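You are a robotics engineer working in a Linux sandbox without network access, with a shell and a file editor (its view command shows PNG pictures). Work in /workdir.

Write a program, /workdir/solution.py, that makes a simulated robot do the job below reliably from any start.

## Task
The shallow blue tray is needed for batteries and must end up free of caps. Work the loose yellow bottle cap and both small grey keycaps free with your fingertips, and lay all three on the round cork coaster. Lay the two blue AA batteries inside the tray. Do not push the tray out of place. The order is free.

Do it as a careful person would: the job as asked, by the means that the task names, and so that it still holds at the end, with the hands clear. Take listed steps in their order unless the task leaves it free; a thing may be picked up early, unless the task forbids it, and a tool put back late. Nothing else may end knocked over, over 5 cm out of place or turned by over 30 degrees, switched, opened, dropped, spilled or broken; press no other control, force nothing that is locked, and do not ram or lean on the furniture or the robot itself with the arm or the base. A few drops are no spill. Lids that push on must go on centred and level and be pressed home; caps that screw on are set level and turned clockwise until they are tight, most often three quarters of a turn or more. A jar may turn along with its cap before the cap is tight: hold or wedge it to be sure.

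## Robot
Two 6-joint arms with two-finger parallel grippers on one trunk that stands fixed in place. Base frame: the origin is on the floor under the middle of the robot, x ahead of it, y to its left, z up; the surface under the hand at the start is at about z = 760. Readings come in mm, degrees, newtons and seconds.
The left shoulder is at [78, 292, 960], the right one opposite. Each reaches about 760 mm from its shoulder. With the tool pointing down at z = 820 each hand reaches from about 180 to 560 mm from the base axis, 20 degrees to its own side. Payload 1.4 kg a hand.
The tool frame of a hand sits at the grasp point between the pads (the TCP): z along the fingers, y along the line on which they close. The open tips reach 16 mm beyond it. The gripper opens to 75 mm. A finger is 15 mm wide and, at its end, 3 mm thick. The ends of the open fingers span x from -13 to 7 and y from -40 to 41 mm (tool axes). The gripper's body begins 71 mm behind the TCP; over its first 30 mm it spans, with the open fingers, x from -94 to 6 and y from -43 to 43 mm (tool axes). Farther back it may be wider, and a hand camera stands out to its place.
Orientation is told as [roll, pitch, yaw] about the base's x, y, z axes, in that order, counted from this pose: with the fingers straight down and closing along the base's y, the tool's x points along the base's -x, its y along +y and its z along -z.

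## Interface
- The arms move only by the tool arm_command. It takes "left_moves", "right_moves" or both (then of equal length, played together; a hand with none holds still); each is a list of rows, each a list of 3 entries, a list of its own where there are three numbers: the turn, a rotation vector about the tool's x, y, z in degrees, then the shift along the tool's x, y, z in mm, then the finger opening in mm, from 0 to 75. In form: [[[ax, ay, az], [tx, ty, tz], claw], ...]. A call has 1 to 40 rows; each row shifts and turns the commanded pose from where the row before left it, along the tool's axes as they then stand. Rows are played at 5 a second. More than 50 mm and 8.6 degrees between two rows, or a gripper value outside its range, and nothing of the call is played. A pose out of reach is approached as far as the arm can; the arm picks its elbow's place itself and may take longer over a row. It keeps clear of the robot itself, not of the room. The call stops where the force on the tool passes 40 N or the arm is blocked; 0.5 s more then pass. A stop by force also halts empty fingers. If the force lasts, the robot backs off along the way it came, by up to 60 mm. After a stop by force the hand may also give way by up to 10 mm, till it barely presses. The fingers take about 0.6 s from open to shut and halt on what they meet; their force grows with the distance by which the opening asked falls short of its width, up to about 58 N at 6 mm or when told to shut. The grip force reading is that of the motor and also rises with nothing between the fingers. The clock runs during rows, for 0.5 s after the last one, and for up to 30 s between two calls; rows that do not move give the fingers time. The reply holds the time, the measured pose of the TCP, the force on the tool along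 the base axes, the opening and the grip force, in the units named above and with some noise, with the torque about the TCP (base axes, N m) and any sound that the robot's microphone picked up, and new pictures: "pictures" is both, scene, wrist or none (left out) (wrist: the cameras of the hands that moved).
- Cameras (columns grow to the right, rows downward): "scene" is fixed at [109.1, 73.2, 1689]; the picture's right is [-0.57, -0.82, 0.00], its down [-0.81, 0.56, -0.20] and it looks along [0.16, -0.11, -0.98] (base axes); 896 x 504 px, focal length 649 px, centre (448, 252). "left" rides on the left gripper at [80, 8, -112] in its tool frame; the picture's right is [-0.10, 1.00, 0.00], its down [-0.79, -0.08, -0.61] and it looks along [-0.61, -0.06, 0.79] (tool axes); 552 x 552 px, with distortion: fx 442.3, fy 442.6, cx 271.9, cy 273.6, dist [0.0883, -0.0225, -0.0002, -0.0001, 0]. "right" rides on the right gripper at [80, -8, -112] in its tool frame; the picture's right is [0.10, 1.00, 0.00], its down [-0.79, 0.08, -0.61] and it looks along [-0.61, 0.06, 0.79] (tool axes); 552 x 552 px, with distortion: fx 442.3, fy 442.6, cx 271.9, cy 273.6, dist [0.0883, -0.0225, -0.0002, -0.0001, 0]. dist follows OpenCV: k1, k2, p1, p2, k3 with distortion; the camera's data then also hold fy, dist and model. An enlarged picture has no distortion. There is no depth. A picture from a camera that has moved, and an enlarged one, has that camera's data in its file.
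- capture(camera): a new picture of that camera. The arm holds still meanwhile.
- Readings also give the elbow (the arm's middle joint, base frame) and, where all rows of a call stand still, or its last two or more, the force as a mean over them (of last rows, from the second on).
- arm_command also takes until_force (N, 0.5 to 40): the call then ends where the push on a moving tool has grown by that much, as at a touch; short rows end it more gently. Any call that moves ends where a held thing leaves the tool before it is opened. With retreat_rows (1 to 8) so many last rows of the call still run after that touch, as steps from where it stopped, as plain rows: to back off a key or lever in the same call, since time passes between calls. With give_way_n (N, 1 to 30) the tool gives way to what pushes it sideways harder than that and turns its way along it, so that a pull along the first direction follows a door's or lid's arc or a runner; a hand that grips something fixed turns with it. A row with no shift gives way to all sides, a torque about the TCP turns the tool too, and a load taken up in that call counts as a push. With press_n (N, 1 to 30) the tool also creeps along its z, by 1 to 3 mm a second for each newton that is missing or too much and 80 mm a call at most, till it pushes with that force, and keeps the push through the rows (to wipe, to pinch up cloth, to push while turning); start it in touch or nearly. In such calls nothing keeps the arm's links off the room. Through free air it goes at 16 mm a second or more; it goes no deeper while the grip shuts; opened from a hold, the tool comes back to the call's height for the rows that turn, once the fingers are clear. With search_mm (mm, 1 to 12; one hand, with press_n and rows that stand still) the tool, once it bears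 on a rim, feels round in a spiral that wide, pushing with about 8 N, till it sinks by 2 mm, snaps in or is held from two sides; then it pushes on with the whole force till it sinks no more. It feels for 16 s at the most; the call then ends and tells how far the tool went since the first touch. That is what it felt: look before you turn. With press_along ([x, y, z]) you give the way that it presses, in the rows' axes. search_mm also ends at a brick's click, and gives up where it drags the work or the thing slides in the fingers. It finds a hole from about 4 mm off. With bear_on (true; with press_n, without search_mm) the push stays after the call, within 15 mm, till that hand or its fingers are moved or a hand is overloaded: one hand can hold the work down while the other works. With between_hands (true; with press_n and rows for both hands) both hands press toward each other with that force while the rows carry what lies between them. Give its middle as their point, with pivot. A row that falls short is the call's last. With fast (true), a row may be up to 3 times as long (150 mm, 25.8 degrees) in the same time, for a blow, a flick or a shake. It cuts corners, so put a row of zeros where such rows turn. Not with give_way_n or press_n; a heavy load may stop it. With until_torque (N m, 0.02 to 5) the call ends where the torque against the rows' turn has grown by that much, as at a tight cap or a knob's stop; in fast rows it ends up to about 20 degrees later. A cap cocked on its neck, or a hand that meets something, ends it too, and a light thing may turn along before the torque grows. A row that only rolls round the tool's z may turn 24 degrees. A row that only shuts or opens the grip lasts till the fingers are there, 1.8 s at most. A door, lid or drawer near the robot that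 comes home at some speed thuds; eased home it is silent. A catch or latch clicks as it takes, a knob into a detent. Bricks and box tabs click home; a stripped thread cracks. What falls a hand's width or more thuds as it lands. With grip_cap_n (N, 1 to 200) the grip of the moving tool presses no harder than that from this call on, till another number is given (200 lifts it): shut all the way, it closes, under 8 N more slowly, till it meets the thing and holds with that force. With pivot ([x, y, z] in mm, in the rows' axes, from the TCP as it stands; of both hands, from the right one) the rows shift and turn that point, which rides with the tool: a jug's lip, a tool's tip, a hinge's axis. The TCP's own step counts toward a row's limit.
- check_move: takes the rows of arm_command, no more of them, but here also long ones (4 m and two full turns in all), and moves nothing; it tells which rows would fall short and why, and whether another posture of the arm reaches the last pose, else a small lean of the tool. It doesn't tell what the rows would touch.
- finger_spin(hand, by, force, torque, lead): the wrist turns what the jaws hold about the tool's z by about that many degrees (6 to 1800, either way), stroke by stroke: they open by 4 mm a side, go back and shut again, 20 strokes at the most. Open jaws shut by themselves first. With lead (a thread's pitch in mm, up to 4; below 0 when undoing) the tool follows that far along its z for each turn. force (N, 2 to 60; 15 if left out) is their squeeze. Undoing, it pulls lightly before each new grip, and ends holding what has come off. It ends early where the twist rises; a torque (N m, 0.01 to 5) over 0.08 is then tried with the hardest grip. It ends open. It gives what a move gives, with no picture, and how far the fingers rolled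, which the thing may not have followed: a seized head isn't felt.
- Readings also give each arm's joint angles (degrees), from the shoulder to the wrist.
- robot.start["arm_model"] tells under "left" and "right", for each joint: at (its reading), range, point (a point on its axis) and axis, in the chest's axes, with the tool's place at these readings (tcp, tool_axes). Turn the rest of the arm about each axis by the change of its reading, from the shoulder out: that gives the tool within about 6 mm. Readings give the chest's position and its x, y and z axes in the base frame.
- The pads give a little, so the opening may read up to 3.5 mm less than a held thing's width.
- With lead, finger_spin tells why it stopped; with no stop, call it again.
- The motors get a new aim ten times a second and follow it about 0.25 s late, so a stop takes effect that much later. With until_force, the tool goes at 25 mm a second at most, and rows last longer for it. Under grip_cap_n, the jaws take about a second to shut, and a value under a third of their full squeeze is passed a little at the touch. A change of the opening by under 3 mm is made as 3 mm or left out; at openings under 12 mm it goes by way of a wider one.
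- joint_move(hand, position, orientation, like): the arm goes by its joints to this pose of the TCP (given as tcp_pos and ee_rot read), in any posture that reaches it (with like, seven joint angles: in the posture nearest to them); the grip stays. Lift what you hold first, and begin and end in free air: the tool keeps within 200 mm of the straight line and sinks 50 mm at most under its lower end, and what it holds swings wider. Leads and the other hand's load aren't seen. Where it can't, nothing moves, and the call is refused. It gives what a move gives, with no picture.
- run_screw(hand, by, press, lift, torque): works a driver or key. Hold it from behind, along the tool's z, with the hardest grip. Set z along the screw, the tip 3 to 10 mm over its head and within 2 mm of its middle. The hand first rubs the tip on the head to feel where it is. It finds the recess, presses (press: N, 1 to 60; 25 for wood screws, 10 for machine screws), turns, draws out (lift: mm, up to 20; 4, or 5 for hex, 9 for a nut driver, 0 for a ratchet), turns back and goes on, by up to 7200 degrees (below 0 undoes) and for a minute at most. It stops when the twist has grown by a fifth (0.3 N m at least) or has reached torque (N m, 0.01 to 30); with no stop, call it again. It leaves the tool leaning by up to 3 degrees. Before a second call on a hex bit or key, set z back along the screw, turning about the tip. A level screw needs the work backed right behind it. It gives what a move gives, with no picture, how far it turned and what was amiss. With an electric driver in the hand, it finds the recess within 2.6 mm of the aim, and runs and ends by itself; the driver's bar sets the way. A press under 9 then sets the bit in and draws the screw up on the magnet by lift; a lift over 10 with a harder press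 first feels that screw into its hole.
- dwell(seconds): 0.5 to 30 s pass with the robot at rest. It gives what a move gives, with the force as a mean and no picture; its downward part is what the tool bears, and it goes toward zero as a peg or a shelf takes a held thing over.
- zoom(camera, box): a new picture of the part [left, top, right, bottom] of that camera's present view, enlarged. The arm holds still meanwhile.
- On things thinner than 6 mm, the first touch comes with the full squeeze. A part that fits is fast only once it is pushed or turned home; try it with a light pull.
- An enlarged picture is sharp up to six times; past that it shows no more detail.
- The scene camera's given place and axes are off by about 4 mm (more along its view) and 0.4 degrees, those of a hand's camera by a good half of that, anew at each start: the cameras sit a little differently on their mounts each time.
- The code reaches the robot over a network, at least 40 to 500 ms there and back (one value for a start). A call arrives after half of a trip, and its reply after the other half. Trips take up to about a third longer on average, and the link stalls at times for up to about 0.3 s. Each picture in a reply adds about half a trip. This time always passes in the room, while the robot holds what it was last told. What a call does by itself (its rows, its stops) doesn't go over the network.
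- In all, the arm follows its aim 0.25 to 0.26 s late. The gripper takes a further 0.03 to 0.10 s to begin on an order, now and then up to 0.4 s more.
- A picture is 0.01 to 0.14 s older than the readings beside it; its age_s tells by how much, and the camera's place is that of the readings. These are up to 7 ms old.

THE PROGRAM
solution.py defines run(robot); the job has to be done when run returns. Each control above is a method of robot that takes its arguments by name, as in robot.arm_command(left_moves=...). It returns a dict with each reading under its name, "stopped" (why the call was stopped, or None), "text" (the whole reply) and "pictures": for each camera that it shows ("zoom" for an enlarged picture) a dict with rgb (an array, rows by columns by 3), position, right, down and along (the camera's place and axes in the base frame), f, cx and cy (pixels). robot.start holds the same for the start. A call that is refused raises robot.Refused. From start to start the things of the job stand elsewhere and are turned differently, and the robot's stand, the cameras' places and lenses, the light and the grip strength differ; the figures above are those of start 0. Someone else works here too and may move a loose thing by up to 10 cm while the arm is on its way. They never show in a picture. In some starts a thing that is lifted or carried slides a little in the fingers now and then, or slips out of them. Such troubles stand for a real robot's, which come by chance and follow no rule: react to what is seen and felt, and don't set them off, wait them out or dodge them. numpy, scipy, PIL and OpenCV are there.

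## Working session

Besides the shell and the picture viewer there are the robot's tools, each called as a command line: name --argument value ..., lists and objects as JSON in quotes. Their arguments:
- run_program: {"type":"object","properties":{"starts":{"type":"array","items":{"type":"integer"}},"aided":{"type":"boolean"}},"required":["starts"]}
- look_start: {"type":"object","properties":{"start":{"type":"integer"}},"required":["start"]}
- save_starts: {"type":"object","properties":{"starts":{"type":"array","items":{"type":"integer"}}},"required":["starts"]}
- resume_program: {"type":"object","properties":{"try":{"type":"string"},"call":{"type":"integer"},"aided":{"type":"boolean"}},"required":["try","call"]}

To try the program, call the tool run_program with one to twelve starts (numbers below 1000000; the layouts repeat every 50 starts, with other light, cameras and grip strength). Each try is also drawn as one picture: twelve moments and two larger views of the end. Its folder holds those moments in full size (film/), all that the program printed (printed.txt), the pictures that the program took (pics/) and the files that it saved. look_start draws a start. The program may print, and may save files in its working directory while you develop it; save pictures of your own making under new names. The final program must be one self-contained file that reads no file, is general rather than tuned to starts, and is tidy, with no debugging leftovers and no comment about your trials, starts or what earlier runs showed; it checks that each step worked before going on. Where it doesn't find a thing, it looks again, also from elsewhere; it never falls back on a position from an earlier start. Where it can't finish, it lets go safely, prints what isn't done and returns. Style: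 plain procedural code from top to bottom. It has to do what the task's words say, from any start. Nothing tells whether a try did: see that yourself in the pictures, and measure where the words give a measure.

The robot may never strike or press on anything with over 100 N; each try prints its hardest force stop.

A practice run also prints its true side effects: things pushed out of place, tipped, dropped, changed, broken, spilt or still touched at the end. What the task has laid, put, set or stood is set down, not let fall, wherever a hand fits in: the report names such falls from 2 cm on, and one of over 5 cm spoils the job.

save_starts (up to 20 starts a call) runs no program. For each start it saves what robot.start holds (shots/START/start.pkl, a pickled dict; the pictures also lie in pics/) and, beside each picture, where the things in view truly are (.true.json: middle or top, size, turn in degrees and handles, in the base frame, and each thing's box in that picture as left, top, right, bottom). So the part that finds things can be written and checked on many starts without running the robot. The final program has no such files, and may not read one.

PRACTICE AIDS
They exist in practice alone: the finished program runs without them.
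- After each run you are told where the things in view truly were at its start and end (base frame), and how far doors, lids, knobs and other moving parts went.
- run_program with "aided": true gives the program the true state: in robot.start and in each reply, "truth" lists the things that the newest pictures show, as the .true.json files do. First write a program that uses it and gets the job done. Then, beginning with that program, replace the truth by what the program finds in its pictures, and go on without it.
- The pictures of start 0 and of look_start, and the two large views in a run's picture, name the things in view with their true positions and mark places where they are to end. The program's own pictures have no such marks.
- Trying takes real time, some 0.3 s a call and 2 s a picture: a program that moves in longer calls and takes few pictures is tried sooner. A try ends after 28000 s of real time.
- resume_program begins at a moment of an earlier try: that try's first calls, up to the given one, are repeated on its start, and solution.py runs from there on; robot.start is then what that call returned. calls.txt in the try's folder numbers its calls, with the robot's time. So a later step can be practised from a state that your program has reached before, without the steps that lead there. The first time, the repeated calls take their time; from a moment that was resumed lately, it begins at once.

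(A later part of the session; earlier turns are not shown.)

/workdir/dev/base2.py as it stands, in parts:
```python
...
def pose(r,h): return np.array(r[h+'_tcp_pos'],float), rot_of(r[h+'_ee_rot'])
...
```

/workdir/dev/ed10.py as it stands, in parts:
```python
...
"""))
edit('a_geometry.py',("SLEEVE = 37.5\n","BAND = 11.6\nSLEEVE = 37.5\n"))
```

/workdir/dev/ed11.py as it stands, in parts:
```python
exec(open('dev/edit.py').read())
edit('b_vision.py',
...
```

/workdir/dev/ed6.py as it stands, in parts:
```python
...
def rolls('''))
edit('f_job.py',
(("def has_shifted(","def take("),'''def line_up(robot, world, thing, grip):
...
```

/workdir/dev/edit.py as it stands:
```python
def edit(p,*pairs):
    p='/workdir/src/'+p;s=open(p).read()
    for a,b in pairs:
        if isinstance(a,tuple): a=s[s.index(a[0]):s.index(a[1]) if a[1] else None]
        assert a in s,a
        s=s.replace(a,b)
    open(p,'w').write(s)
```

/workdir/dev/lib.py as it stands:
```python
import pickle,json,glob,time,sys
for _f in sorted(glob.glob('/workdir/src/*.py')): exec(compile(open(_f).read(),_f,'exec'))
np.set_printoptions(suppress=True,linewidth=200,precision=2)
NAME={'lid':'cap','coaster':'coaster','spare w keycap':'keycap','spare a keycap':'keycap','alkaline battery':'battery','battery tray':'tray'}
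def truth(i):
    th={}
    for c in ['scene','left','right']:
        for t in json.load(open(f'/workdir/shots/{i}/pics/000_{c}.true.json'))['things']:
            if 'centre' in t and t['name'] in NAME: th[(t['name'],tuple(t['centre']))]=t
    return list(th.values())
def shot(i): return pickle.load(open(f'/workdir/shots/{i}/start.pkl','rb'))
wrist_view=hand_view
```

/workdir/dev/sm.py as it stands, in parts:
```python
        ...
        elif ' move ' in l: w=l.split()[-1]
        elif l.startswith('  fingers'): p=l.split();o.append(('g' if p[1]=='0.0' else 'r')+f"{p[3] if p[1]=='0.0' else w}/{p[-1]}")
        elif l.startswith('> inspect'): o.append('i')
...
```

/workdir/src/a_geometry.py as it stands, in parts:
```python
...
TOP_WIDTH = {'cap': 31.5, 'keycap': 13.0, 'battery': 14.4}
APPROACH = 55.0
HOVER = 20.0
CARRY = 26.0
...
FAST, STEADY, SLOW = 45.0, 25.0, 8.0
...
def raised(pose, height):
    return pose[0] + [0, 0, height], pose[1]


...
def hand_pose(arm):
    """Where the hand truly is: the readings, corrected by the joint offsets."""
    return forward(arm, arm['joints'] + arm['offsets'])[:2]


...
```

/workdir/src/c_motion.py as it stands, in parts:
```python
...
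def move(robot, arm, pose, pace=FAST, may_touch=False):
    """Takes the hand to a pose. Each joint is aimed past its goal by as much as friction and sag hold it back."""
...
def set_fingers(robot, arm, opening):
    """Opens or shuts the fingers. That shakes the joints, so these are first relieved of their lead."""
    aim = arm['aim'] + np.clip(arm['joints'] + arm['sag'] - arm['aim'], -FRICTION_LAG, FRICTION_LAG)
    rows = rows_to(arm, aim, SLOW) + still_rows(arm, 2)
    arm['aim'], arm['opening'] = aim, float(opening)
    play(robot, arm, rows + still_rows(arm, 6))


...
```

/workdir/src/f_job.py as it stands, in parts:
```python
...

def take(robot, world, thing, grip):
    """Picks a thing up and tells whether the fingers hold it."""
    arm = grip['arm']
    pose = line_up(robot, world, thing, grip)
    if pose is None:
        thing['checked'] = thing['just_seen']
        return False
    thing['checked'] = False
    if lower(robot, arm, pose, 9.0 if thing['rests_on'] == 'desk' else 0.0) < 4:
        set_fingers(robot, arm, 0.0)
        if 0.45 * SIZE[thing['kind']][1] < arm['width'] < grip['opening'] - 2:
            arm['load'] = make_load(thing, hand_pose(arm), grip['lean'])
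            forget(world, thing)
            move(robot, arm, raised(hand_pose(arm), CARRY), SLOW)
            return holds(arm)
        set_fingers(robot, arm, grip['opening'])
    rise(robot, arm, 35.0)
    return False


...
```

run_program --starts '[122,135,121,104,172,114]' --aided true

```text
start 122: the program ran to its end; ended at 284 s after 185 calls; force stops 0; side effects: none; picture: runs/022_start122/film.png
truly, at the start (base frame, mm): lid middle [450.0, 25.0, 770.0], turned 180.0 degrees; coaster middle [363.0, 294.0, 763.0], turned 129.0 degrees; spare w keycap middle [465.0, 78.0, 768.0], turned 180.0 degrees; spare a keycap middle [435.0, 78.0, 768.0], turned 180.0 degrees; alkaline battery middle [478.0, -152.0, 767.0], turned -38.0 degrees; battery tray top [450.0, 50.0, 763.0], turned 180.0 degrees; alkaline battery middle [267.0, -67.0, 767.0], turned -142.0 degrees; battery tray middle [450.0, 50.0, 767.0], turned 180.0 degrees; mobile phone middle [615.0, 87.0, 764.0], turned -156.0 degrees; teal memory stick middle [564.0, -60.0, 764.0], turned -108.0 degrees; remote dim key middle [582.0, -188.0, 771.0], slid to -0.0 (shut 0.0, open 2.0); orange memory stick middle [572.0, -23.0, 764.0], turned -76.0 degrees; light strip remote middle [590.0, -155.0, 765.0], turned 180.0 degrees; remote colour key middle [595.0, -157.0, 771.0], slid to -0.0 (shut 0.0, open 2.0); remote power key middle [607.0, -127.0, 771.0], slid to -0.0 (shut 0.0, open 2.0); microfibre cloth middle [693.0, 395.0, 763.0], its own corners [[799.0, 530.0, 763.0], [561.0, 501.0, 763.0], [586.0, 260.0, 764.0], [829.0, 288.0, 764.0]], 100% lying open
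truly, at the end (base frame, mm): lid middle [353.0, 312.0, 772.0], turned -99.0 degrees; coaster middle [363.0, 294.0, 763.0], turned 129.0 degrees; spare w keycap middle [381.0, 294.0, 770.0], turned 176.0 degrees; spare a keycap middle [350.0, 274.0, 770.0], turned -136.0 degrees; alkaline battery middle [450.0, 75.0, 771.0], turned 0.0 degrees; battery tray top [450.0, 50.0, 763.0], turned 180.0 degrees; alkaline battery middle [451.0, 22.0, 771.0], turned 180.0 degrees; battery tray middle [450.0, 50.0, 767.0], turned 180.0 degrees; remote dim key middle [582.0, -188.0, 771.0], slid to -0.0 (shut 0.0, open 2.0); light strip remote middle [590.0, -155.0, 765.0], turned 180.0 degrees; remote colour key middle [595.0, -157.0, 771.0], slid to -0.0 (shut 0.0, open 2.0)
truly, parts that move: remote dim key slides from 0 (shut) to 2 (open) mm: -0 at the start, -0 to -0 on the way, -0 at the end; remote colour key slides from 0 (shut) to 2 (open) mm: -0 at the start, -0 to -0 on the way, -0 at the end; remote power key slides from 0 (shut) to 2 (open) mm: -0 at the start, -0 to -0 on the way, -0 at the end
Done.

start 135: the program ran to its end; ended at 279 s after 164 calls; force stops 0; side effects: none; picture: runs/022_start135/film.png
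truly, at the start (base frame, mm): lid middle [500.0, -75.0, 770.0], turned 180.0 degrees; coaster middle [475.0, 211.0, 763.0], turned -108.0 degrees; spare w keycap middle [515.0, -22.0, 768.0], turned 180.0 degrees; spare a keycap middle [485.0, -22.0, 768.0], turned 180.0 degrees; alkaline battery middle [474.0, -168.0, 767.0], turned 128.0 degrees; battery tray top [500.0, -50.0, 763.0], turned 180.0 degrees; alkaline battery middle [530.0, -319.0, 767.0], turned 70.0 degrees; battery tray middle [500.0, -50.0, 767.0], turned 180.0 degrees; teal memory stick middle [614.0, -160.0, 764.0], turned -108.0 degrees; remote dim key middle [632.0, -288.0, 771.0], slid to -0.0 (shut 0.0, open 2.0); light strip remote middle [640.0, -255.0, 765.0], turned 180.0 degrees; remote colour key middle [645.0, -257.0, 771.0], slid to -0.0 (shut 0.0, open 2.0); orange memory stick middle [622.0, -123.0, 764.0], turned -76.0 degrees; remote power key middle [657.0, -227.0, 771.0], slid to -0.0 (shut 0.0, open 2.0); mobile phone middle [665.0, -13.0, 764.0], turned -156.0 degrees
truly, at the end (base frame, mm): lid middle [466.0, 233.0, 772.0], turned -103.0 degrees; coaster middle [475.0, 211.0, 763.0], turned -108.0 degrees; spare w keycap middle [497.0, 212.0, 770.0], turned 165.0 degrees; spare a keycap middle [462.0, 193.0, 770.0], turned 167.0 degrees; alkaline battery middle [499.0, -28.0, 771.0], turned -180.0 degrees; battery tray top [500.0, -50.0, 763.0], turned 180.0 degrees; alkaline battery middle [503.0, -71.0, 771.0], turned 0.0 degrees; battery tray middle [500.0, -50.0, 767.0], turned 180.0 degrees; remote dim key middle [632.0, -288.0, 771.0], slid to -0.0 (shut 0.0, open 2.0)
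truly, parts that move: remote dim key slides from 0 (shut) to 2 (open) mm: -0 at the start, -0 to -0 on the way, -0 at the end; remote colour key slides from 0 (shut) to 2 (open) mm: -0 at the start, -0 to -0 on the way, -0 at the end; remote power key slides from 0 (shut) to 2 (open) mm: -0 at the start, -0 to -0 on the way, -0 at the end
Done.

start 121: the program ran to its end; ended at 302 s after 170 calls; force stops 0; side effects: none; picture: runs/022_start121/film.png
truly, at the start (base frame, mm): lid middle [450.0, 25.0, 770.0], turned -180.0 degrees; coaster middle [466.0, 252.0, 763.0], turned -87.0 degrees; spare w keycap middle [465.0, 78.0, 768.0], turned -180.0 degrees; spare a keycap middle [435.0, 78.0, 768.0], turned -180.0 degrees; alkaline battery middle [374.0, -119.0, 767.0], turned -59.0 degrees; battery tray top [450.0, 50.0, 763.0], turned -180.0 degrees; alkaline battery middle [482.0, -121.0, 767.0], turned 73.0 degrees; battery tray middle [450.0, 50.0, 767.0], turned -180.0 degrees; teal memory stick middle [564.0, -60.0, 764.0], turned -108.0 degrees; orange memory stick middle [572.0, -22.0, 764.0], turned -76.0 degrees; remote dim key middle [582.0, -187.0, 771.0], slid to -0.0 (shut 0.0, open 2.0); light strip remote middle [590.0, -155.0, 765.0], turned 180.0 degrees; remote colour key middle [595.0, -157.0, 771.0], slid to -0.0 (shut 0.0, open 2.0); remote power key middle [607.0, -126.0, 771.0], slid to -0.0 (shut 0.0, open 2.0); mobile phone middle [615.0, 87.0, 764.0], turned -156.0 degrees; wireless charging pad middle [722.0, -100.0, 764.0], turned -180.0 degrees
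truly, at the end (base frame, mm): lid middle [477.0, 273.0, 772.0], turned -96.0 degrees; coaster middle [466.0, 252.0, 763.0], turned -87.0 degrees; spare w keycap middle [443.0, 254.0, 770.0], turned 176.0 degrees; spare a keycap middle [479.0, 233.0, 770.0], turned 179.0 degrees; alkaline battery middle [450.0, 67.0, 771.0], turned -1.0 degrees; battery tray top [450.0, 50.0, 763.0], turned -180.0 degrees; alkaline battery middle [449.0, 23.0, 771.0], turned 0.0 degrees; battery tray middle [450.0, 50.0, 767.0], turned -180.0 degrees; remote dim key middle [582.0, -187.0, 771.0], slid to -0.0 (shut 0.0, open 2.0); light strip remote middle [590.0, -155.0, 765.0], turned 180.0 degrees; remote colour key middle [595.0, -157.0, 771.0], slid to -0.0 (shut 0.0, open 2.0)
truly, parts that move: remote dim key slides from 0 (shut) to 2 (open) mm: -0 at the start, -0 to -0 on the way, -0 at the end; remote colour key slides from 0 (shut) to 2 (open) mm: -0 at the start, -0 to -0 on the way, -0 at the end; remote power key slides from 0 (shut) to 2 (open) mm: -0 at the start, -0 to -0 on the way, -0 at the end
Done.

start 104: the program ran to its end; ended at 298 s after 168 calls; force stops 0; side effects: none; picture: runs/022_start104/film.png
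truly, at the start (base frame, mm): lid middle [500.0, -25.0, 770.0], turned 180.0 degrees; coaster middle [432.0, 241.0, 763.0], turned 157.0 degrees; spare w keycap middle [515.0, 28.0, 768.0], turned 180.0 degrees; spare a keycap middle [485.0, 28.0, 768.0], turned 180.0 degrees; alkaline battery middle [384.0, -148.0, 767.0], turned -23.0 degrees; battery tray top [500.0, 0.0, 763.0], turned 180.0 degrees; alkaline battery middle [534.0, -188.0, 767.0], turned -160.0 degrees; battery tray middle [500.0, 0.0, 767.0], turned 180.0 degrees; mobile phone middle [665.0, 37.0, 764.0], turned -156.0 degrees; orange memory stick middle [622.0, -73.0, 764.0], turned -76.0 degrees; teal memory stick middle [614.0, -110.0, 764.0], turned -108.0 degrees
truly, at the end (base frame, mm): lid middle [418.0, 261.0, 772.0], turned -118.0 degrees; coaster middle [432.0, 241.0, 763.0], turned 157.0 degrees; spare w keycap middle [419.0, 220.0, 770.0], turned -173.0 degrees; spare a keycap middle [453.0, 241.0, 770.0], turned 170.0 degrees; alkaline battery middle [505.0, 26.0, 771.0], turned 0.0 degrees; battery tray top [501.0, 0.0, 763.0], turned -180.0 degrees; alkaline battery middle [500.0, -20.0, 771.0], turned -179.0 degrees
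truly, parts that move: remote power key slides from 0 (shut) to 2 (open) mm: -0 at the start, -0 to -0 on the way, -0 at the end; remote colour key slides from 0 (shut) to 2 (open) mm: -0 at the start, -0 to -0 on the way, -0 at the end; remote dim key slides from 0 (shut) to 2 (open) mm: -0 at the start, -0 to -0 on the way, -0 at the end
Done.

start 172: the program ran to its end; ended at 283 s after 187 calls; force stops 0; side effects: none; picture: runs/022_start172/film.png
truly, at the start (base frame, mm): lid middle [450.0, 25.0, 770.0], turned -180.0 degrees; coaster middle [363.0, 294.0, 763.0], turned 129.0 degrees; spare w keycap middle [465.0, 78.0, 768.0], turned -180.0 degrees; spare a keycap middle [435.0, 78.0, 768.0], turned -180.0 degrees; alkaline battery middle [478.0, -152.0, 767.0], turned -38.0 degrees; battery tray top [450.0, 50.0, 763.0], turned -180.0 degrees; alkaline battery middle [267.0, -67.0, 767.0], turned -142.0 degrees; battery tray middle [450.0, 50.0, 767.0], turned -180.0 degrees; teal memory stick middle [564.0, -60.0, 764.0], turned -108.0 degrees; orange memory stick middle [572.0, -22.0, 764.0], turned -76.0 degrees; remote dim key middle [582.0, -187.0, 771.0], slid to -0.0 (shut 0.0, open 2.0); light strip remote middle [590.0, -155.0, 765.0], turned 180.0 degrees; remote colour key middle [595.0, -157.0, 771.0], slid to -0.0 (shut 0.0, open 2.0); remote power key middle [607.0, -126.0, 771.0], slid to -0.0 (shut 0.0, open 2.0); mobile phone middle [615.0, 87.0, 764.0], turned -156.0 degrees
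truly, at the end (base frame, mm): lid middle [348.0, 315.0, 772.0], turned -91.0 degrees; coaster middle [363.0, 294.0, 763.0], turned 129.0 degrees; spare w keycap middle [352.0, 274.0, 770.0], turned 178.0 degrees; spare a keycap middle [386.0, 295.0, 770.0], turned 178.0 degrees; alkaline battery middle [451.0, 74.0, 771.0], turned 0.0 degrees; battery tray top [450.0, 50.0, 763.0], turned 180.0 degrees; alkaline battery middle [448.0, 23.0, 771.0], turned -178.0 degrees; battery tray middle [450.0, 50.0, 767.0], turned 180.0 degrees; remote dim key middle [582.0, -187.0, 771.0], slid to -0.0 (shut 0.0, open 2.0)
truly, parts that move: remote dim key slides from 0 (shut) to 2 (open) mm: -0 at the start, -0 to -0 on the way, -0 at the end; remote colour key slides from 0 (shut) to 2 (open) mm: -0 at the start, -0 to -0 on the way, -0 at the end; remote power key slides from 0 (shut) to 2 (open) mm: -0 at the start, -0 to -0 on the way, -0 at the end
Done.

start 114: the program ran to its end; ended at 269 s after 146 calls; force stops 0; side effects: spare w keycap was let fall 2 cm into its place; picture: runs/022_start114/film.png
truly, at the start (base frame, mm): lid middle [450.0, 25.0, 770.0], turned -180.0 degrees; coaster middle [353.0, 278.0, 763.0], turned 101.0 degrees; spare w keycap middle [465.0, 78.0, 768.0], turned -180.0 degrees; spare a keycap middle [435.0, 78.0, 768.0], turned -180.0 degrees; alkaline battery middle [438.0, -60.0, 767.0], turned -76.0 degrees; battery tray top [450.0, 50.0, 763.0], turned -180.0 degrees; alkaline battery middle [516.0, -136.0, 767.0], turned -108.0 degrees; battery tray middle [450.0, 50.0, 767.0], turned -180.0 degrees; teal memory stick middle [564.0, -60.0, 764.0], turned -108.0 degrees; orange memory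 stick middle [572.0, -22.0, 764.0], turned -76.0 degrees; remote dim key middle [582.0, -187.0, 771.0], slid to -0.0 (shut 0.0, open 2.0); light strip remote middle [590.0, -155.0, 765.0], turned -180.0 degrees; remote colour key middle [595.0, -157.0, 771.0], slid to -0.0 (shut 0.0, open 2.0); remote power key middle [607.0, -126.0, 771.0], slid to -0.0 (shut 0.0, open 2.0); mobile phone middle [615.0, 87.0, 764.0], turned -156.0 degrees
truly, at the end (base frame, mm): lid middle [339.0, 299.0, 772.0], turned -96.0 degrees; coaster middle [353.0, 278.0, 763.0], turned 101.0 degrees; spare w keycap middle [342.0, 254.0, 770.0], turned 103.0 degrees; spare a keycap middle [375.0, 278.0, 770.0], turned -179.0 degrees; alkaline battery middle [448.0, 75.0, 771.0], turned 180.0 degrees; battery tray top [450.0, 50.0, 763.0], turned 180.0 degrees; alkaline battery middle [452.0, 31.0, 771.0], turned -180.0 degrees; battery tray middle [450.0, 50.0, 767.0], turned 180.0 degrees; remote dim key middle [582.0, -187.0, 771.0], slid to -0.0 (shut 0.0, open 2.0); light strip remote middle [590.0, -155.0, 765.0], turned -180.0 degrees; remote colour key middle [595.0, -157.0, 771.0], slid to -0.0 (shut 0.0, open 2.0)
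truly, parts that move: remote dim key slides from 0 (shut) to 2 (open) mm: -0 at the start, -0 to -0 on the way, -0 at the end; remote colour key slides from 0 (shut) to 2 (open) mm: -0 at the start, -0 to -0 on the way, -0 at the end; remote power key slides from 0 (shut) to 2 (open) mm: -0 at the start, -0 to -0 on the way, -0 at the end
Done.
```

```bash
cd /workdir; python dev/sm.py '022*' | cut -c1-700
```

```text
022:104 V34 | capl26 g30.8/5.8 r30.8/10.1 i i | keyl19 g15.6/7.4 r15.6/11.4 i | keyl26 g15.2/8.3 r15.2/12.0 i | batr26 g13.6/-3.7 r13.4/13.5 i | batr19 g13.6/-0.5 r13.6/7.9 i i i
022:114 V29 | capl5 g31.2/8.5 r31.2/11.0 i | keyl5 g16.1/8.3 r15.8/12.0 i | keyl19 g14.2/9.8 STOP@18(stopped in row 10 (left hand): the held thing left the) LAYX@19 | batr26 g13.4/1.3 r13.4/6.7 i | batr19 g13.7/-1.2 r13.7/9.2 i i
022:121 V34 | capl5 g31.1/6.7 r31.1/10.2 i | keyl5 g15.0/9.3 r15.0/13.2 i | keyl19 g15.7/7.9 r15.7/10.6 i | batr26 g13.6/-0.6 r13.6/8.0 i | batr19 X@28 | batr19 g13.6/-2.0 r13.6/6.9 i i i
022:122 V38 | capl5 g31.1/6.8 r30.8/10.4 i | keyl5 X@16 i | keyl19 g15.4/7.5 r15.4/9.6 i | keyl5 g15.0/8.8 r15.0/12.2 i | batr26 g13.6/-0.4 r13.6/6.7 i | batr19 g13.3/5.0 r13.3/9.9 i i i 
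    a k: @0[435,78,768] @15[440,21,768] @27[350,274,770]
022:135 V34 | capl40 g31.2/9.8 r31.2/13.6 i i | keyl26 g15.6/7.8 r15.6/11.8 i | keyl19 g15.2/8.3 r15.2/12.0 i | batr19 g13.6/-0.3 r13.6/8.3 i | batr12 g13.6/-1.2 r13.6/8.0 i i
022:172 V34 | capl5 X@11 i | capl5 g31.1/9.5 r31.1/12.3 i | keyl5 g15.4/7.7 r15.4/10.1 i | keyl19 g16.0/6.7 r15.7/10.1 i | batr26 g13.4/-0.2 r13.4/6.8 i | batr12 g13.7/-0.3 r13.7/7.8 i i
```

```bash
cd /workdir; awk '/V17/,/V20/' runs/022_start114/dev.txt | grep -v '^ V' | cut -c1-330; python dev/sm.py '01[456]*' '02[12]*' | grep -o 'key[lr][0-9]* g[0-9./-]* r[0-9./-]*' | sed -e 's/key[lr]//' -e 's/[gr/]/ /g' | python -c "
import sys,numpy as np
A=np.array([[float(x) for x in l.split()] for l in sys.stdin]);print(len(A))
for lo,hi in((13,14.5),(14.5,15),(15,15.5),(15.5,16),(16,16.5),(16.5,18)):
    s=A[(A[:,1]>=lo)&(A[:,1]<hi)];print(lo,len(s),'tips',s[:,2].mean().round(1),'creep',np.sort((s[:,1]-s[:,3]).round(1))[::-1][:8])"; python dev/show.py 022_start114:{17,18,19}
```

```text
  73 t135 move l [465.8  77.1 822.1] err [-1.   0.3 -0.6] F [0.5, 0.0, 1.5] w 24.0
  74 t137 move l [465.8  77.1 804.6] err [-0.6  0.5  0.6] F [0.0, 1.2, 1.2] w 24.0
  76 t139 move l [466.   77.8 801.6] err [-0.2 -0.5  1.1] F [0.4, 0.1, 1.6] w 24.0
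  77 t140 move l [466.   77.8 797.6] err [-0.3 -0.2 -1.2] F [0.9, 0.3, 1.5] w 24.0
  78 t141 move l [466.   77.8 791.6] err [-0.  -1.   0.7] F [-0.8, 0.4, 2.6] w 24.0
  79 t142 move l [466.   77.8 787.6] err [-0.4  1.2 -0.7] F [-5.4, 2.7, 1.6] w 24.0
  80 t144 move l [466.   77.8 784.6] err [ 2.  -1.9  0.6] F [-4.1, 3.0, 0.3] w 24.0
  fingers 0.0 -> 14.2 10.8 shift [ 2.3 -0.6  1.7] tips 9.8
  82 t148 move l [470.3  75.2 813. ] err [ 0.6 -0.5 -1.3] F [-0.6, -0.5, -1.9] w 13.0
< take True
> lay
   !! stopped in row 10 (left hand): the held thing left the tool; the commanded pose is now the measured one ht_elbow: [23.1, -299.0, 1217.9] | left joints allow a turn about the tool's z of: [130.0, -120.0] | chest position: [-0.0, -0.2, 959.8] | chest axes: [[1.0, 0.0, 0.0], [0.0, 1.0, 0.0], [0.0, 0.0, 1.0]] | stopped in row 
  83 t151 move l [344.6 260.3 815.9] err [ 1.1  0.5 -1.1] F [0.0, 0.4, -0.7] w 0.0
< lay False
> let_go
< let_go None
  85 t154 move l [347.7 260.4 951. ] err [1.  0.4 0.1] F [-6.8, -0.7, -2.3] w 74.9
75
13 0 tips nan creep []
14.5 9 tips 8.8 creep [0.3 0.  0.  0.  0.  0.  0.  0. ]
15 23 tips 8.1 creep [1.2 0.  0.  0.  0.  0.  0.  0. ]
15.5 20 tips 7.4 creep [0.4 0.3 0.  0.  0.  0.  0.  0. ]
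16 11 tips 6.5 creep [0.3 0.3 0.  0.  0.  0.  0.  0. ]
16.5 12 tips 5.7 creep [1.6 1.4 0.4 0.3 0.  0.  0.  0. ]
022_start114:17 key[468, 77, -2] q0.77 s0.71 a1.00 v1.00; key[589, 86, 21] q0.54 s0.52 a0.30 v0.99
022_start114:18 key[468, 78, -1] q0.80 s0.72 a0.98 v1.00
022_start114:19 coa[356, 279, 0] q0.77 s0.85 a0.81 v0.89; cap[342, 301, 0] q0.88 s0.68 a0.96 v1.00; key[344, 256, 12] q0.80 s0.69 a0.78 v1.00<string>:5: RuntimeWarning: Mean of empty slice.
numpy/_core/_methods.py:144: RuntimeWarning: invalid value encountered in scalar divide
  ret = ret.dtype.type(ret / rcount)
```

```bash
cd /workdir; export OMP_NUM_THREADS=1 OPENBLAS_NUM_THREADS=1; cat > dev/ed12.py <<'E'
exec(open('dev/edit.py').read())
edit('f_job.py',
("def take(robot, world, thing, grip):",'''def pinch(robot, thing, grip, pose):
    """Shuts the fingers. A keycap tapers, so its width tells of a grip that is too high: that is made anew, deeper."""
    arm = grip['arm']
    set_fingers(robot, arm, 0.0)
    if thing['kind'] == 'keycap' and TOP_WIDTH['keycap'] - 2 < arm['width'] < FIRM_WIDTH - 1:
        height = hand_pose(arm)[0][2] - min((FIRM_WIDTH - arm['width']) / KEYCAP_TAPER, 4.0)
        set_fingers(robot, arm, grip['opening'])
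        move(robot, arm, raised(pose, height - pose[0][2]), SLOW, may_touch=True)
        set_fingers(robot, arm, 0.0)


def take(robot, world, thing, grip):'''),
("""< 4:
        set_fingers(robot, arm, 0.0)
""","""< 4:
        pinch(robot, thing, grip, pose)
"""))
edit('a_geometry.py',("APPROACH = 55.0\n","KEYCAP_TAPER = 0.53\nFIRM_WIDTH = 16.0\nAPPROACH = 55.0\n"))
E
python dev/ed12.py; bash dev/build.sh dev; sed -i "s/elif l.startswith('  fingers'): p=l.split();o.append(('g' if p\[1\]=='0.0' else 'r')/elif l.startswith('  fingers'): p=l.split();o.append(('g' if p[1]=='0.0' else 'r')/" dev/sm.py
```

```text
(no output)
```

run_program --starts '[114,200,201,202,203,205,206,207,208,209]' --aided true

```text
start 114: the program ran to its end; ended at 288 s after 159 calls; force stops 0; side effects: none; picture: runs/023_start114/film.png
truly, at the start (base frame, mm): lid middle [450.0, 25.0, 770.0], turned -180.0 degrees; coaster middle [353.0, 278.0, 763.0], turned 101.0 degrees; spare w keycap middle [465.0, 78.0, 768.0], turned -180.0 degrees; spare a keycap middle [435.0, 78.0, 768.0], turned -180.0 degrees; alkaline battery middle [438.0, -60.0, 767.0], turned -76.0 degrees; battery tray top [450.0, 50.0, 763.0], turned -180.0 degrees; alkaline battery middle [516.0, -136.0, 767.0], turned -108.0 degrees; battery tray middle [450.0, 50.0, 767.0], turned -180.0 degrees; teal memory stick middle [564.0, -60.0, 764.0], turned -108.0 degrees; orange memory stick middle [572.0, -22.0, 764.0], turned -76.0 degrees; remote dim key middle [582.0, -187.0, 771.0], slid to -0.0 (shut 0.0, open 2.0); light strip remote middle [590.0, -155.0, 765.0], turned -180.0 degrees; remote colour key middle [595.0, -157.0, 771.0], slid to -0.0 (shut 0.0, open 2.0);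 remote power key middle [607.0, -126.0, 771.0], slid to -0.0 (shut 0.0, open 2.0); mobile phone middle [615.0, 87.0, 764.0], turned -156.0 degrees
truly, at the end (base frame, mm): lid middle [343.0, 298.0, 772.0], turned -93.0 degrees; coaster middle [353.0, 278.0, 763.0], turned 101.0 degrees; spare w keycap middle [342.0, 259.0, 770.0], turned 177.0 degrees; spare a keycap middle [375.0, 281.0, 770.0], turned 178.0 degrees; alkaline battery middle [449.0, 74.0, 771.0], turned -180.0 degrees; battery tray top [450.0, 50.0, 763.0], turned 180.0 degrees; alkaline battery middle [450.0, 29.0, 771.0], turned -180.0 degrees; battery tray middle [450.0, 50.0, 767.0], turned 180.0 degrees; remote dim key middle [582.0, -187.0, 771.0], slid to -0.0 (shut 0.0, open 2.0); light strip remote middle [590.0, -155.0, 765.0], turned -180.0 degrees; remote colour key middle [595.0, -157.0, 771.0], slid to -0.0 (shut 0.0, open 2.0)
truly, parts that move: remote dim key slides from 0 (shut) to 2 (open) mm: -0 at the start, -0 to -0 on the way, -0 at the end; remote colour key slides from 0 (shut) to 2 (open) mm: -0 at the start, -0 to -0 on the way, -0 at the end; remote power key slides from 0 (shut) to 2 (open) mm: -0 at the start, -0 to -0 on the way, -0 at the end
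Done.

start 200: the program ran to its end; ended at 264 s after 166 calls; force stops 0; side effects: none; picture: runs/023_start200/film.png
truly, at the start (base frame, mm): lid middle [450.0, -25.0, 770.0], turned 180.0 degrees; coaster middle [374.0, 208.0, 763.0], turned 2.0 degrees; spare w keycap middle [465.0, 28.0, 768.0], turned 180.0 degrees; spare a keycap middle [435.0, 28.0, 768.0], turned 180.0 degrees; alkaline battery middle [410.0, -224.0, 767.0], turned 129.0 degrees; battery tray top [450.0, 0.0, 763.0], turned 180.0 degrees; alkaline battery middle [286.0, -127.0, 767.0], turned -43.0 degrees; battery tray middle [450.0, 0.0, 767.0], turned 180.0 degrees; teal memory stick middle [564.0, -110.0, 764.0], turned -108.0 degrees; orange memory stick middle [572.0, -73.0, 764.0], turned -76.0 degrees; light strip remote middle [590.0, -205.0, 765.0], turned 180.0 degrees; remote colour key middle [595.0, -207.0, 771.0], slid to -0.0 (shut 0.0, open 2.0); remote power key middle [607.0, -177.0, 771.0], slid to -0.0 (shut 0.0, open 2.0); mobile phone middle [615.0, 37.0, 764.0], turned -156.0 degrees; wireless charging pad middle [722.0, -150.0, 764.0], turned 180.0 degrees; microfibre cloth middle [693.0, 345.0, 763.0], its own corners [[799.0, 480.0, 763.0], [561.0, 451.0, 763.0], [586.0, 210.0, 764.0], [829.0, 238.0, 764.0]], 100% lying open
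truly, at the end (base frame, mm): lid middle [364.0, 228.0, 772.0], turned -115.0 degrees; coaster middle [374.0, 208.0, 763.0], turned 2.0 degrees; spare w keycap middle [364.0, 188.0, 770.0], turned 177.0 degrees; spare a keycap middle [393.0, 210.0, 770.0], turned 164.0 degrees; alkaline battery middle [448.0, -23.0, 771.0], turned 180.0 degrees; battery tray top [450.0, 0.0, 763.0], turned 180.0 degrees; alkaline battery middle [450.0, 21.0, 771.0], turned -1.0 degrees; remote dim key middle [582.0, -238.0, 771.0], slid to -0.0 (shut 0.0, open 2.0); battery tray middle [450.0, 0.0, 767.0], turned 180.0 degrees; light strip remote middle [590.0, -205.0, 765.0], turned 180.0 degrees; remote colour key middle [595.0, -207.0, 771.0], slid to -0.0 (shut 0.0, open 2.0)
truly, parts that move: remote colour key slides from 0 (shut) to 2 (open) mm: -0 at the start, -0 to -0 on the way, -0 at the end; remote power key slides from 0 (shut) to 2 (open) mm: -0 at the start, -0 to -0 on the way, -0 at the end; remote dim key slides from 0 (shut) to 2 (open) mm: -0 at the start, -0 to -0 on the way, -0 at the end
Done.

start 201: the program ran to its end; ended at 272 s after 174 calls; force stops 0; side effects: none; picture: runs/023_start201/film.png
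truly, at the start (base frame, mm): lid middle [450.0, 25.0, 770.0], turned -180.0 degrees; coaster middle [323.0, 137.0, 763.0], turned -58.0 degrees; spare w keycap middle [465.0, 78.0, 768.0], turned -180.0 degrees; spare a keycap middle [435.0, 78.0, 768.0], turned -180.0 degrees; alkaline battery middle [387.0, -193.0, 767.0], turned 97.0 degrees; battery tray top [450.0, 50.0, 763.0], turned -180.0 degrees; alkaline battery middle [383.0, -40.0, 767.0], turned -87.0 degrees; battery tray middle [450.0, 50.0, 767.0], turned -180.0 degrees; orange memory stick middle [572.0, -22.0, 764.0], turned -76.0 degrees; mobile phone middle [615.0, 87.0, 764.0], turned -156.0 degrees; teal memory stick middle [564.0, -60.0, 764.0], turned -108.0 degrees; remote dim key middle [582.0, -187.0, 771.0], slid to -0.0 (shut 0.0, open 2.0); light strip remote middle [590.0, -155.0, 765.0], turned 180.0 degrees; remote colour key middle [595.0, -157.0, 771.0], slid to -0.0 (shut 0.0, open 2.0); remote power key middle [607.0, -126.0, 771.0], slid to -0.0 (shut 0.0, open 2.0)
truly, at the end (base frame, mm): lid middle [312.0, 154.0, 772.0], turned -122.0 degrees; coaster middle [323.0, 137.0, 763.0], turned -58.0 degrees; spare w keycap middle [345.0, 139.0, 770.0], turned 148.0 degrees; spare a keycap middle [312.0, 115.0, 770.0], turned 134.0 degrees; alkaline battery middle [450.0, 30.0, 771.0], turned 179.0 degrees; battery tray top [450.0, 50.0, 763.0], turned -180.0 degrees; alkaline battery middle [449.0, 67.0, 771.0], turned 180.0 degrees; battery tray middle [450.0, 50.0, 767.0], turned -180.0 degrees; remote dim key middle [582.0, -187.0, 771.0], slid to -0.0 (shut 0.0, open 2.0); light strip remote middle [590.0, -155.0, 765.0], turned 180.0 degrees; remote colour key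 middle [595.0, -157.0, 771.0], slid to -0.0 (shut 0.0, open 2.0); spare drive middle [610.0, -442.0, 763.0], turned 22.0 degrees
truly, parts that move: remote dim key slides from 0 (shut) to 2 (open) mm: -0 at the start, -0 to -0 on the way, -0 at the end; remote colour key slides from 0 (shut) to 2 (open) mm: -0 at the start, -0 to -0 on the way, -0 at the end; remote power key slides from 0 (shut) to 2 (open) mm: -0 at the start, -0 to -0 on the way, -0 at the end
Done.

start 202: the program ran to its end; ended at 281 s after 173 calls; force stops 0; side effects: none; picture: runs/023_start202/film.png
truly, at the start (base frame, mm): lid middle [400.0, -75.0, 770.0], turned 180.0 degrees; coaster middle [313.0, 164.0, 763.0], turned 86.0 degrees; spare w keycap middle [415.0, -22.0, 768.0], turned 180.0 degrees; spare a keycap middle [385.0, -22.0, 768.0], turned 180.0 degrees; alkaline battery middle [402.0, -301.0, 767.0], turned 14.0 degrees; battery tray top [400.0, -50.0, 763.0], turned 180.0 degrees; alkaline battery middle [375.0, -133.0, 767.0], turned 175.0 degrees; remote dim key middle [532.0, -288.0, 771.0], slid to -0.0 (shut 0.0, open 2.0); remote colour key middle [545.0, -257.0, 771.0], slid to -0.0 (shut 0.0, open 2.0); light strip remote middle [540.0, -255.0, 765.0], turned 180.0 degrees; remote power key middle [557.0, -226.0, 771.0], slid to -0.0 (shut 0.0, open 2.0); battery tray middle [400.0, -50.0, 767.0], turned 180.0 degrees; teal memory stick middle [514.0, -160.0, 764.0], turned -108.0 degrees; orange memory stick middle [522.0, -123.0, 764.0], turned -76.0 degrees; wireless charging pad middle [672.0, -200.0, 764.0], turned 180.0 degrees; mobile phone middle [565.0, -13.0, 764.0], turned -156.0 degrees
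truly, at the end (base frame, mm): lid middle [299.0, 186.0, 772.0], turned -120.0 degrees; coaster middle [313.0, 164.0, 763.0], turned 86.0 degrees; spare w keycap middle [338.0, 163.0, 770.0], turned 153.0 degrees; spare a keycap middle [301.0, 144.0, 770.0], turned 151.0 degrees; alkaline battery middle [399.0, -83.0, 771.0], turned 0.0 degrees; battery tray top [400.0, -50.0, 763.0], turned 180.0 degrees; alkaline battery middle [398.0, -27.0, 771.0], turned -180.0 degrees; remote dim key middle [532.0, -288.0, 771.0], slid to -0.0 (shut 0.0, open 2.0); battery tray middle [400.0, -50.0, 767.0], turned 180.0 degrees; light strip remote middle [540.0, -255.0, 765.0], turned 180.0 degrees; remote colour key middle [545.0, -257.0, 771.0], slid to -0.0 (shut 0.0, open 2.0); teal memory stick middle [514.0, -160.0, 764.0], turned -108.0 degrees; remote power key middle [557.0, -226.0, 771.0], slid to -0.0 (shut 0.0, open 2.0); orange memory stick middle [522.0, -123.0, 764.0], turned -76.0 degrees
truly, parts that move: remote dim key slides from 0 (shut) to 2 (open) mm: -0 at the start, -0 to -0 on the way, -0 at the end; remote colour key slides from 0 (shut) to 2 (open) mm: -0 at the start, -0 to -0 on the way, -0 at the end; remote power key slides from 0 (shut) to 2 (open) mm: -0 at the start, -0 to -0 on the way, -0 at the end
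Done.

start 203: the program ran to its end; ended at 305 s after 173 calls; force stops 0; side effects: none; picture: runs/023_start203/film.png
truly, at the start (base frame, mm): lid middle [400.0, -25.0, 770.0], turned 180.0 degrees; coaster middle [408.0, 232.0, 763.0], turned -146.0 degrees; spare w keycap middle [415.0, 28.0, 768.0], turned 180.0 degrees; spare a keycap middle [385.0, 28.0, 768.0], turned 180.0 degrees; alkaline battery middle [316.0, -108.0, 767.0], turned 41.0 degrees; battery tray top [400.0, 0.0, 763.0], turned 180.0 degrees; alkaline battery middle [242.0, -232.0, 767.0], turned 168.0 degrees; teal memory stick middle [514.0, -110.0, 764.0], turned -108.0 degrees; battery tray middle [400.0, 0.0, 767.0], turned 180.0 degrees; remote dim key middle [532.0, -238.0, 771.0], slid to -0.0 (shut 0.0, open 2.0); remote colour key middle [545.0, -207.0, 771.0], slid to -0.0 (shut 0.0, open 2.0); light strip remote middle [540.0, -205.0, 765.0], turned 180.0 degrees; orange memory stick middle [522.0, -73.0, 764.0], turned -76.0 degrees; remote power key middle [557.0, -176.0, 771.0], slid to -0.0 (shut 0.0, open 2.0); mobile phone middle [565.0, 37.0, 764.0], turned -156.0 degrees; wireless charging pad middle [672.0, -150.0, 764.0], turned 180.0 degrees
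truly, at the end (base frame, mm): lid middle [419.0, 252.0, 772.0], turned -106.0 degrees; coaster middle [408.0, 232.0, 763.0], turned -146.0 degrees; spare w keycap middle [386.0, 234.0, 770.0], turned -175.0 degrees; spare a keycap middle [420.0, 213.0, 770.0], turned -175.0 degrees; alkaline battery middle [400.0, 19.0, 771.0], turned 0.0 degrees; battery tray top [400.0, 0.0, 763.0], turned 180.0 degrees; alkaline battery middle [397.0, -26.0, 771.0], turned -180.0 degrees; remote dim key middle [532.0, -238.0, 771.0], slid to -0.0 (shut 0.0, open 2.0); light strip remote middle [540.0, -205.0, 765.0], turned 180.0 degrees; remote colour key middle [545.0, -207.0, 771.0], slid to -0.0 (shut 0.0, open 2.0); teal memory stick middle [514.0, -110.0, 764.0], turned -108.0 degrees; remote power key middle [557.0, -176.0, 771.0], slid to -0.0 (shut 0.0, open 2.0); battery tray middle [400.0, 0.0, 767.0], turned 180.0 degrees; orange memory stick middle [522.0, -73.0, 764.0], turned -76.0 degrees; spare drive middle [559.0, -493.0, 763.0], turned 22.0 degrees
truly, parts that move: remote dim key slides from 0 (shut) to 2 (open) mm: -0 at the start, -0 to -0 on the way, -0 at the end; remote colour key slides from 0 (shut) to 2 (open) mm: -0 at the start, -0 to -0 on the way, -0 at the end; remote power key slides from 0 (shut) to 2 (open) mm: -0 at the start, -0 to -0 on the way, -0 at the end
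Done.

start 205: the program ran to its end; ended at 320 s after 163 calls; force stops 0; side effects: none; picture: runs/023_start205/film.png
truly, at the start (base frame, mm): lid middle [500.0, -75.0, 770.0], turned -180.0 degrees; coaster middle [375.0, 79.0, 763.0], turned 74.0 degrees; spare w keycap middle [515.0, -22.0, 768.0], turned -180.0 degrees; spare a keycap middle [485.0, -22.0, 768.0], turned -180.0 degrees; alkaline battery middle [507.0, -207.0, 767.0], turned -165.0 degrees; battery tray top [500.0, -50.0, 763.0], turned -180.0 degrees; alkaline battery middle [448.0, -308.0, 767.0], turned -55.0 degrees; battery tray middle [500.0, -50.0, 767.0], turned -180.0 degrees; remote dim key middle [632.0, -287.0, 771.0], slid to -0.0 (shut 0.0, open 2.0); teal memory stick middle [614.0, -160.0, 764.0], turned -108.0 degrees; light strip remote middle [640.0, -255.0, 765.0], turned 180.0 degrees; remote colour key middle [645.0, -257.0, 771.0], slid to -0.0 (shut 0.0, open 2.0); remote power key middle [657.0, -226.0, 771.0], slid to -0.0 (shut 0.0, open 2.0); orange memory stick middle [622.0, -122.0, 764.0], turned -76.0 degrees; mobile phone middle [665.0, -13.0, 764.0], turned -156.0 degrees; spare drive middle [660.0, -542.0, 763.0], turned 22.0 degrees
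truly, at the end (base frame, mm): lid middle [369.0, 96.0, 772.0], turned -145.0 degrees; coaster middle [375.0, 79.0, 763.0], turned 74.0 degrees; spare w keycap middle [385.0, 62.0, 770.0], turned 142.0 degrees; spare a keycap middle [359.0, 61.0, 770.0], turned 176.0 degrees; alkaline battery middle [504.0, -74.0, 771.0], turned 180.0 degrees; battery tray top [501.0, -53.0, 763.0], turned 180.0 degrees; alkaline battery middle [501.0, -34.0, 771.0], turned 0.0 degrees; battery tray middle [501.0, -53.0, 767.0], turned 180.0 degrees
truly, parts that move: remote dim key slides from 0 (shut) to 2 (open) mm: -0 at the start, -0 to -0 on the way, -0 at the end; remote colour key slides from 0 (shut) to 2 (open) mm: -0 at the start, -0 to -0 on the way, -0 at the end; remote power key slides from 0 (shut) to 2 (open) mm: -0 at the start, -0 to -0 on the way, -0 at the end
Done.

start 206: the program ran to its end; ended at 292 s after 160 calls; force stops 0; side effects: none; picture: runs/023_start206/film.png
truly, at the start (base frame, mm): lid middle [450.0, -75.0, 770.0], turned 180.0 degrees; coaster middle [381.0, 217.0, 763.0], turned 11.0 degrees; spare w keycap middle [465.0, -22.0, 768.0], turned 180.0 degrees; spare a keycap middle [435.0, -22.0, 768.0], turned 180.0 degrees; alkaline battery middle [394.0, -240.0, 767.0], turned -65.0 degrees; battery tray top [450.0, -50.0, 763.0], turned 180.0 degrees; alkaline battery middle [338.0, -175.0, 767.0], turned 103.0 degrees; battery tray middle [450.0, -50.0, 767.0], turned 180.0 degrees; teal memory stick middle [564.0, -160.0, 764.0], turned -108.0 degrees; orange memory stick middle [572.0, -123.0, 764.0], turned -76.0 degrees; mobile phone middle [615.0, -13.0, 764.0], turned -156.0 degrees;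 remote dim key middle [582.0, -288.0, 771.0], slid to -0.0 (shut 0.0, open 2.0); light strip remote middle [590.0, -255.0, 765.0], turned 180.0 degrees; remote colour key middle [595.0, -257.0, 771.0], slid to -0.0 (shut 0.0, open 2.0); remote power key middle [607.0, -227.0, 771.0], slid to -0.0 (shut 0.0, open 2.0)
truly, at the end (base frame, mm): lid middle [363.0, 242.0, 772.0], turned -114.0 degrees; coaster middle [381.0, 217.0, 763.0], turned 11.0 degrees; spare w keycap middle [401.0, 222.0, 770.0], turned 164.0 degrees; spare a keycap middle [369.0, 198.0, 770.0], turned 166.0 degrees; alkaline battery middle [449.0, -80.0, 771.0], turned 0.0 degrees; battery tray top [450.0, -50.0, 763.0], turned 180.0 degrees; alkaline battery middle [447.0, -27.0, 771.0], turned 179.0 degrees; battery tray middle [450.0, -50.0, 767.0], turned 180.0 degrees; remote dim key middle [582.0, -288.0, 771.0], slid to -0.0 (shut 0.0, open 2.0); light strip remote middle [590.0, -255.0, 765.0], turned 180.0 degrees; remote colour key middle [595.0, -257.0, 771.0], slid to -0.0 (shut 0.0, open 2.0); teal memory stick middle [564.0, -160.0, 764.0], turned -108.0 degrees; remote power key middle [607.0, -227.0, 771.0], slid to -0.0 (shut 0.0, open 2.0)
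truly, parts that move: remote dim key slides from 0 (shut) to 2 (open) mm: -0 at the start, -0 to -0 on the way, -0 at the end; remote colour key slides from 0 (shut) to 2 (open) mm: -0 at the start, -0 to -0 on the way, -0 at the end; remote power key slides from 0 (shut) to 2 (open) mm: -0 at the start, -0 to -0 on the way, -0 at the end
Done.

start 207: the program ran to its end; ended at 347 s after 170 calls; force stops 0; side effects: none; picture: runs/023_start207/film.png
truly, at the start (base frame, mm): lid middle [500.0, -25.0, 770.0], turned -180.0 degrees; coaster middle [434.0, 240.0, 763.0], turned 22.0 degrees; spare w keycap middle [515.0, 28.0, 768.0], turned -180.0 degrees; spare a keycap middle [485.0, 28.0, 768.0], turned -180.0 degrees; alkaline battery middle [491.0, -126.0, 767.0], turned -10.0 degrees; battery tray top [500.0, 0.0, 763.0], turned -180.0 degrees; alkaline battery middle [322.0, -232.0, 767.0], turned 110.0 degrees; battery tray middle [500.0, 0.0, 767.0], turned -180.0 degrees; teal memory stick middle [614.0, -110.0, 764.0], turned -108.0 degrees; mobile phone middle [665.0, 37.0, 764.0], turned -156.0 degrees; orange memory stick middle [622.0, -72.0, 764.0], turned -76.0 degrees; remote dim key middle [632.0, -237.0, 771.0], slid to -0.0 (shut 0.0, open 2.0); light strip remote middle [640.0, -205.0, 765.0], turned -180.0 degrees; remote colour key middle [645.0, -207.0, 771.0], slid to -0.0 (shut 0.0, open 2.0); remote power key middle [657.0, -176.0, 771.0], slid to -0.0 (shut 0.0, open 2.0)
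truly, at the end (base frame, mm): lid middle [419.0, 260.0, 772.0], turned -115.0 degrees; coaster middle [434.0, 240.0, 763.0], turned 22.0 degrees; spare w keycap middle [421.0, 220.0, 770.0], turned 142.0 degrees; spare a keycap middle [453.0, 244.0, 770.0], turned 170.0 degrees; alkaline battery middle [504.0, 24.0, 771.0], turned 0.0 degrees; battery tray top [500.0, 0.0, 763.0], turned 180.0 degrees; alkaline battery middle [498.0, -24.0, 771.0], turned 180.0 degrees
truly, parts that move: remote dim key slides from 0 (shut) to 2 (open) mm: -0 at the start, -0 to -0 on the way, -0 at the end; remote colour key slides from 0 (shut) to 2 (open) mm: -0 at the start, -0 to -0 on the way, -0 at the end; remote power key slides from 0 (shut) to 2 (open) mm: -0 at the start, -0 to -0 on the way, -0 at the end
Done.

start 208: the program ran to its end; ended at 264 s after 190 calls; force stops 0; side effects: none; picture: runs/023_start208/film.png
truly, at the start (base frame, mm): lid middle [400.0, -25.0, 770.0], turned 180.0 degrees; coaster middle [306.0, 216.0, 763.0], turned 163.0 degrees; spare w keycap middle [415.0, 28.0, 768.0], turned 180.0 degrees; spare a keycap middle [385.0, 28.0, 768.0], turned 180.0 degrees; alkaline battery middle [370.0, -175.0, 767.0], turned -175.0 degrees; battery tray top [400.0, 0.0, 763.0], turned 180.0 degrees; alkaline battery middle [289.0, -171.0, 767.0], turned -88.0 degrees; battery tray middle [400.0, 0.0, 767.0], turned 180.0 degrees; teal memory stick middle [514.0, -110.0, 764.0], turned -108.0 degrees; remote dim key middle [532.0, -238.0, 771.0], slid to -0.0 (shut 0.0, open 2.0); remote colour key middle [545.0, -207.0, 771.0], slid to -0.0 (shut 0.0, open 2.0); light strip remote middle [540.0, -205.0,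 765.0], turned 180.0 degrees; orange memory stick middle [522.0, -73.0, 764.0], turned -76.0 degrees; remote power key middle [557.0, -176.0, 771.0], slid to -0.0 (shut 0.0, open 2.0); mobile phone middle [565.0, 37.0, 764.0], turned -156.0 degrees; wireless charging pad middle [672.0, -150.0, 764.0], turned 180.0 degrees
truly, at the end (base frame, mm): lid middle [292.0, 236.0, 772.0], turned -114.0 degrees; coaster middle [306.0, 216.0, 763.0], turned 163.0 degrees; spare w keycap middle [327.0, 218.0, 770.0], turned 163.0 degrees; spare a keycap middle [295.0, 197.0, 770.0], turned 147.0 degrees; alkaline battery middle [399.0, -21.0, 771.0], turned -179.0 degrees; battery tray top [400.0, 0.0, 763.0], turned 180.0 degrees; alkaline battery middle [399.0, 19.0, 771.0], turned -179.0 degrees; remote dim key middle [532.0, -238.0, 771.0], slid to -0.0 (shut 0.0, open 2.0); light strip remote middle [540.0, -205.0, 765.0], turned 180.0 degrees; remote colour key middle [545.0, -207.0, 771.0], slid to -0.0 (shut 0.0, open 2.0); remote power key middle [557.0, -176.0, 771.0], slid to -0.0 (shut 0.0, open 2.0); teal memory stick middle [514.0, -110.0, 764.0], turned -108.0 degrees; battery tray middle [400.0, 0.0, 767.0], turned 180.0 degrees; orange memory stick middle [522.0, -73.0, 764.0], turned -76.0 degrees; spare drive middle [559.0, -493.0, 763.0], turned 22.0 degrees
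truly, parts that move: remote dim key slides from 0 (shut) to 2 (open) mm: -0 at the start, -0 to -0 on the way, -0 at the end; remote colour key slides from 0 (shut) to 2 (open) mm: -0 at the start, -0 to -0 on the way, -0 at the end; remote power key slides from 0 (shut) to 2 (open) mm: -0 at the start, -0 to -0 on the way, -0 at the end
Done.

start 209: the program ran to its end; ended at 288 s after 193 calls; force stops 0; side effects: none; picture: runs/023_start209/film.png
truly, at the start (base frame, mm): lid middle [400.0, 25.0, 770.0], turned 180.0 degrees; coaster middle [357.0, 285.0, 763.0], turned 36.0 degrees; spare w keycap middle [415.0, 78.0, 768.0], turned 180.0 degrees; spare a keycap middle [385.0, 78.0, 768.0], turned 180.0 degrees; alkaline battery middle [369.0, -65.0, 767.0], turned -77.0 degrees; battery tray top [400.0, 50.0, 763.0], turned 180.0 degrees; alkaline battery middle [303.0, -14.0, 767.0], turned 120.0 degrees; battery tray middle [400.0, 50.0, 767.0], turned 180.0 degrees; teal memory stick middle [514.0, -60.0, 764.0], turned -108.0 degrees; remote dim key middle [532.0, -188.0, 771.0], slid to -0.0 (shut 0.0, open 2.0); orange memory stick middle [522.0, -23.0, 764.0], turned -76.0 degrees; light strip remote middle [540.0, -155.0, 765.0], turned 180.0 degrees; remote colour key middle [545.0, -157.0, 771.0], slid to -0.0 (shut 0.0, open 2.0); remote power key middle [557.0, -126.0, 771.0], slid to -0.0 (shut 0.0, open 2.0); mobile phone middle [565.0, 87.0, 764.0], turned -156.0 degrees; wireless charging pad middle [672.0, -100.0, 764.0], turned 180.0 degrees
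truly, at the end (base frame, mm): lid middle [347.0, 305.0, 772.0], turned -98.0 degrees; coaster middle [357.0, 285.0, 763.0], turned 36.0 degrees; spare w keycap middle [346.0, 266.0, 770.0], turned 179.0 degrees; spare a keycap middle [377.0, 286.0, 770.0], turned 179.0 degrees; alkaline battery middle [397.0, 74.0, 771.0], turned -180.0 degrees; battery tray top [400.0, 50.0, 763.0], turned 180.0 degrees; alkaline battery middle [403.0, 32.0, 771.0], turned 180.0 degrees; battery tray middle [400.0, 50.0, 767.0], turned 180.0 degrees; remote dim key middle [532.0, -188.0, 771.0], slid to -0.0 (shut 0.0, open 2.0); remote colour key middle [545.0, -157.0, 771.0], slid to -0.0 (shut 0.0, open 2.0); light strip remote middle [540.0, -155.0, 765.0], turned 180.0 degrees; spare drive middle [559.0, -443.0, 763.0], turned 22.0 degrees; remote power key middle [557.0, -126.0, 771.0], slid to -0.0 (shut 0.0, open 2.0); teal memory stick middle [514.0, -60.0, 764.0], turned -108.0 degrees; mobile phone middle [565.0, 87.0, 764.0], turned -156.0 degrees
truly, parts that move: remote dim key slides from 0 (shut) to 2 (open) mm: -0 at the start, -0 to -0 on the way, -0 at the end; remote colour key slides from 0 (shut) to 2 (open) mm: -0 at the start, -0 to -0 on the way, -0 at the end; remote power key slides from 0 (shut) to 2 (open) mm: -0 at the start, -0 to -0 on the way, -0 at the end
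Done.
```

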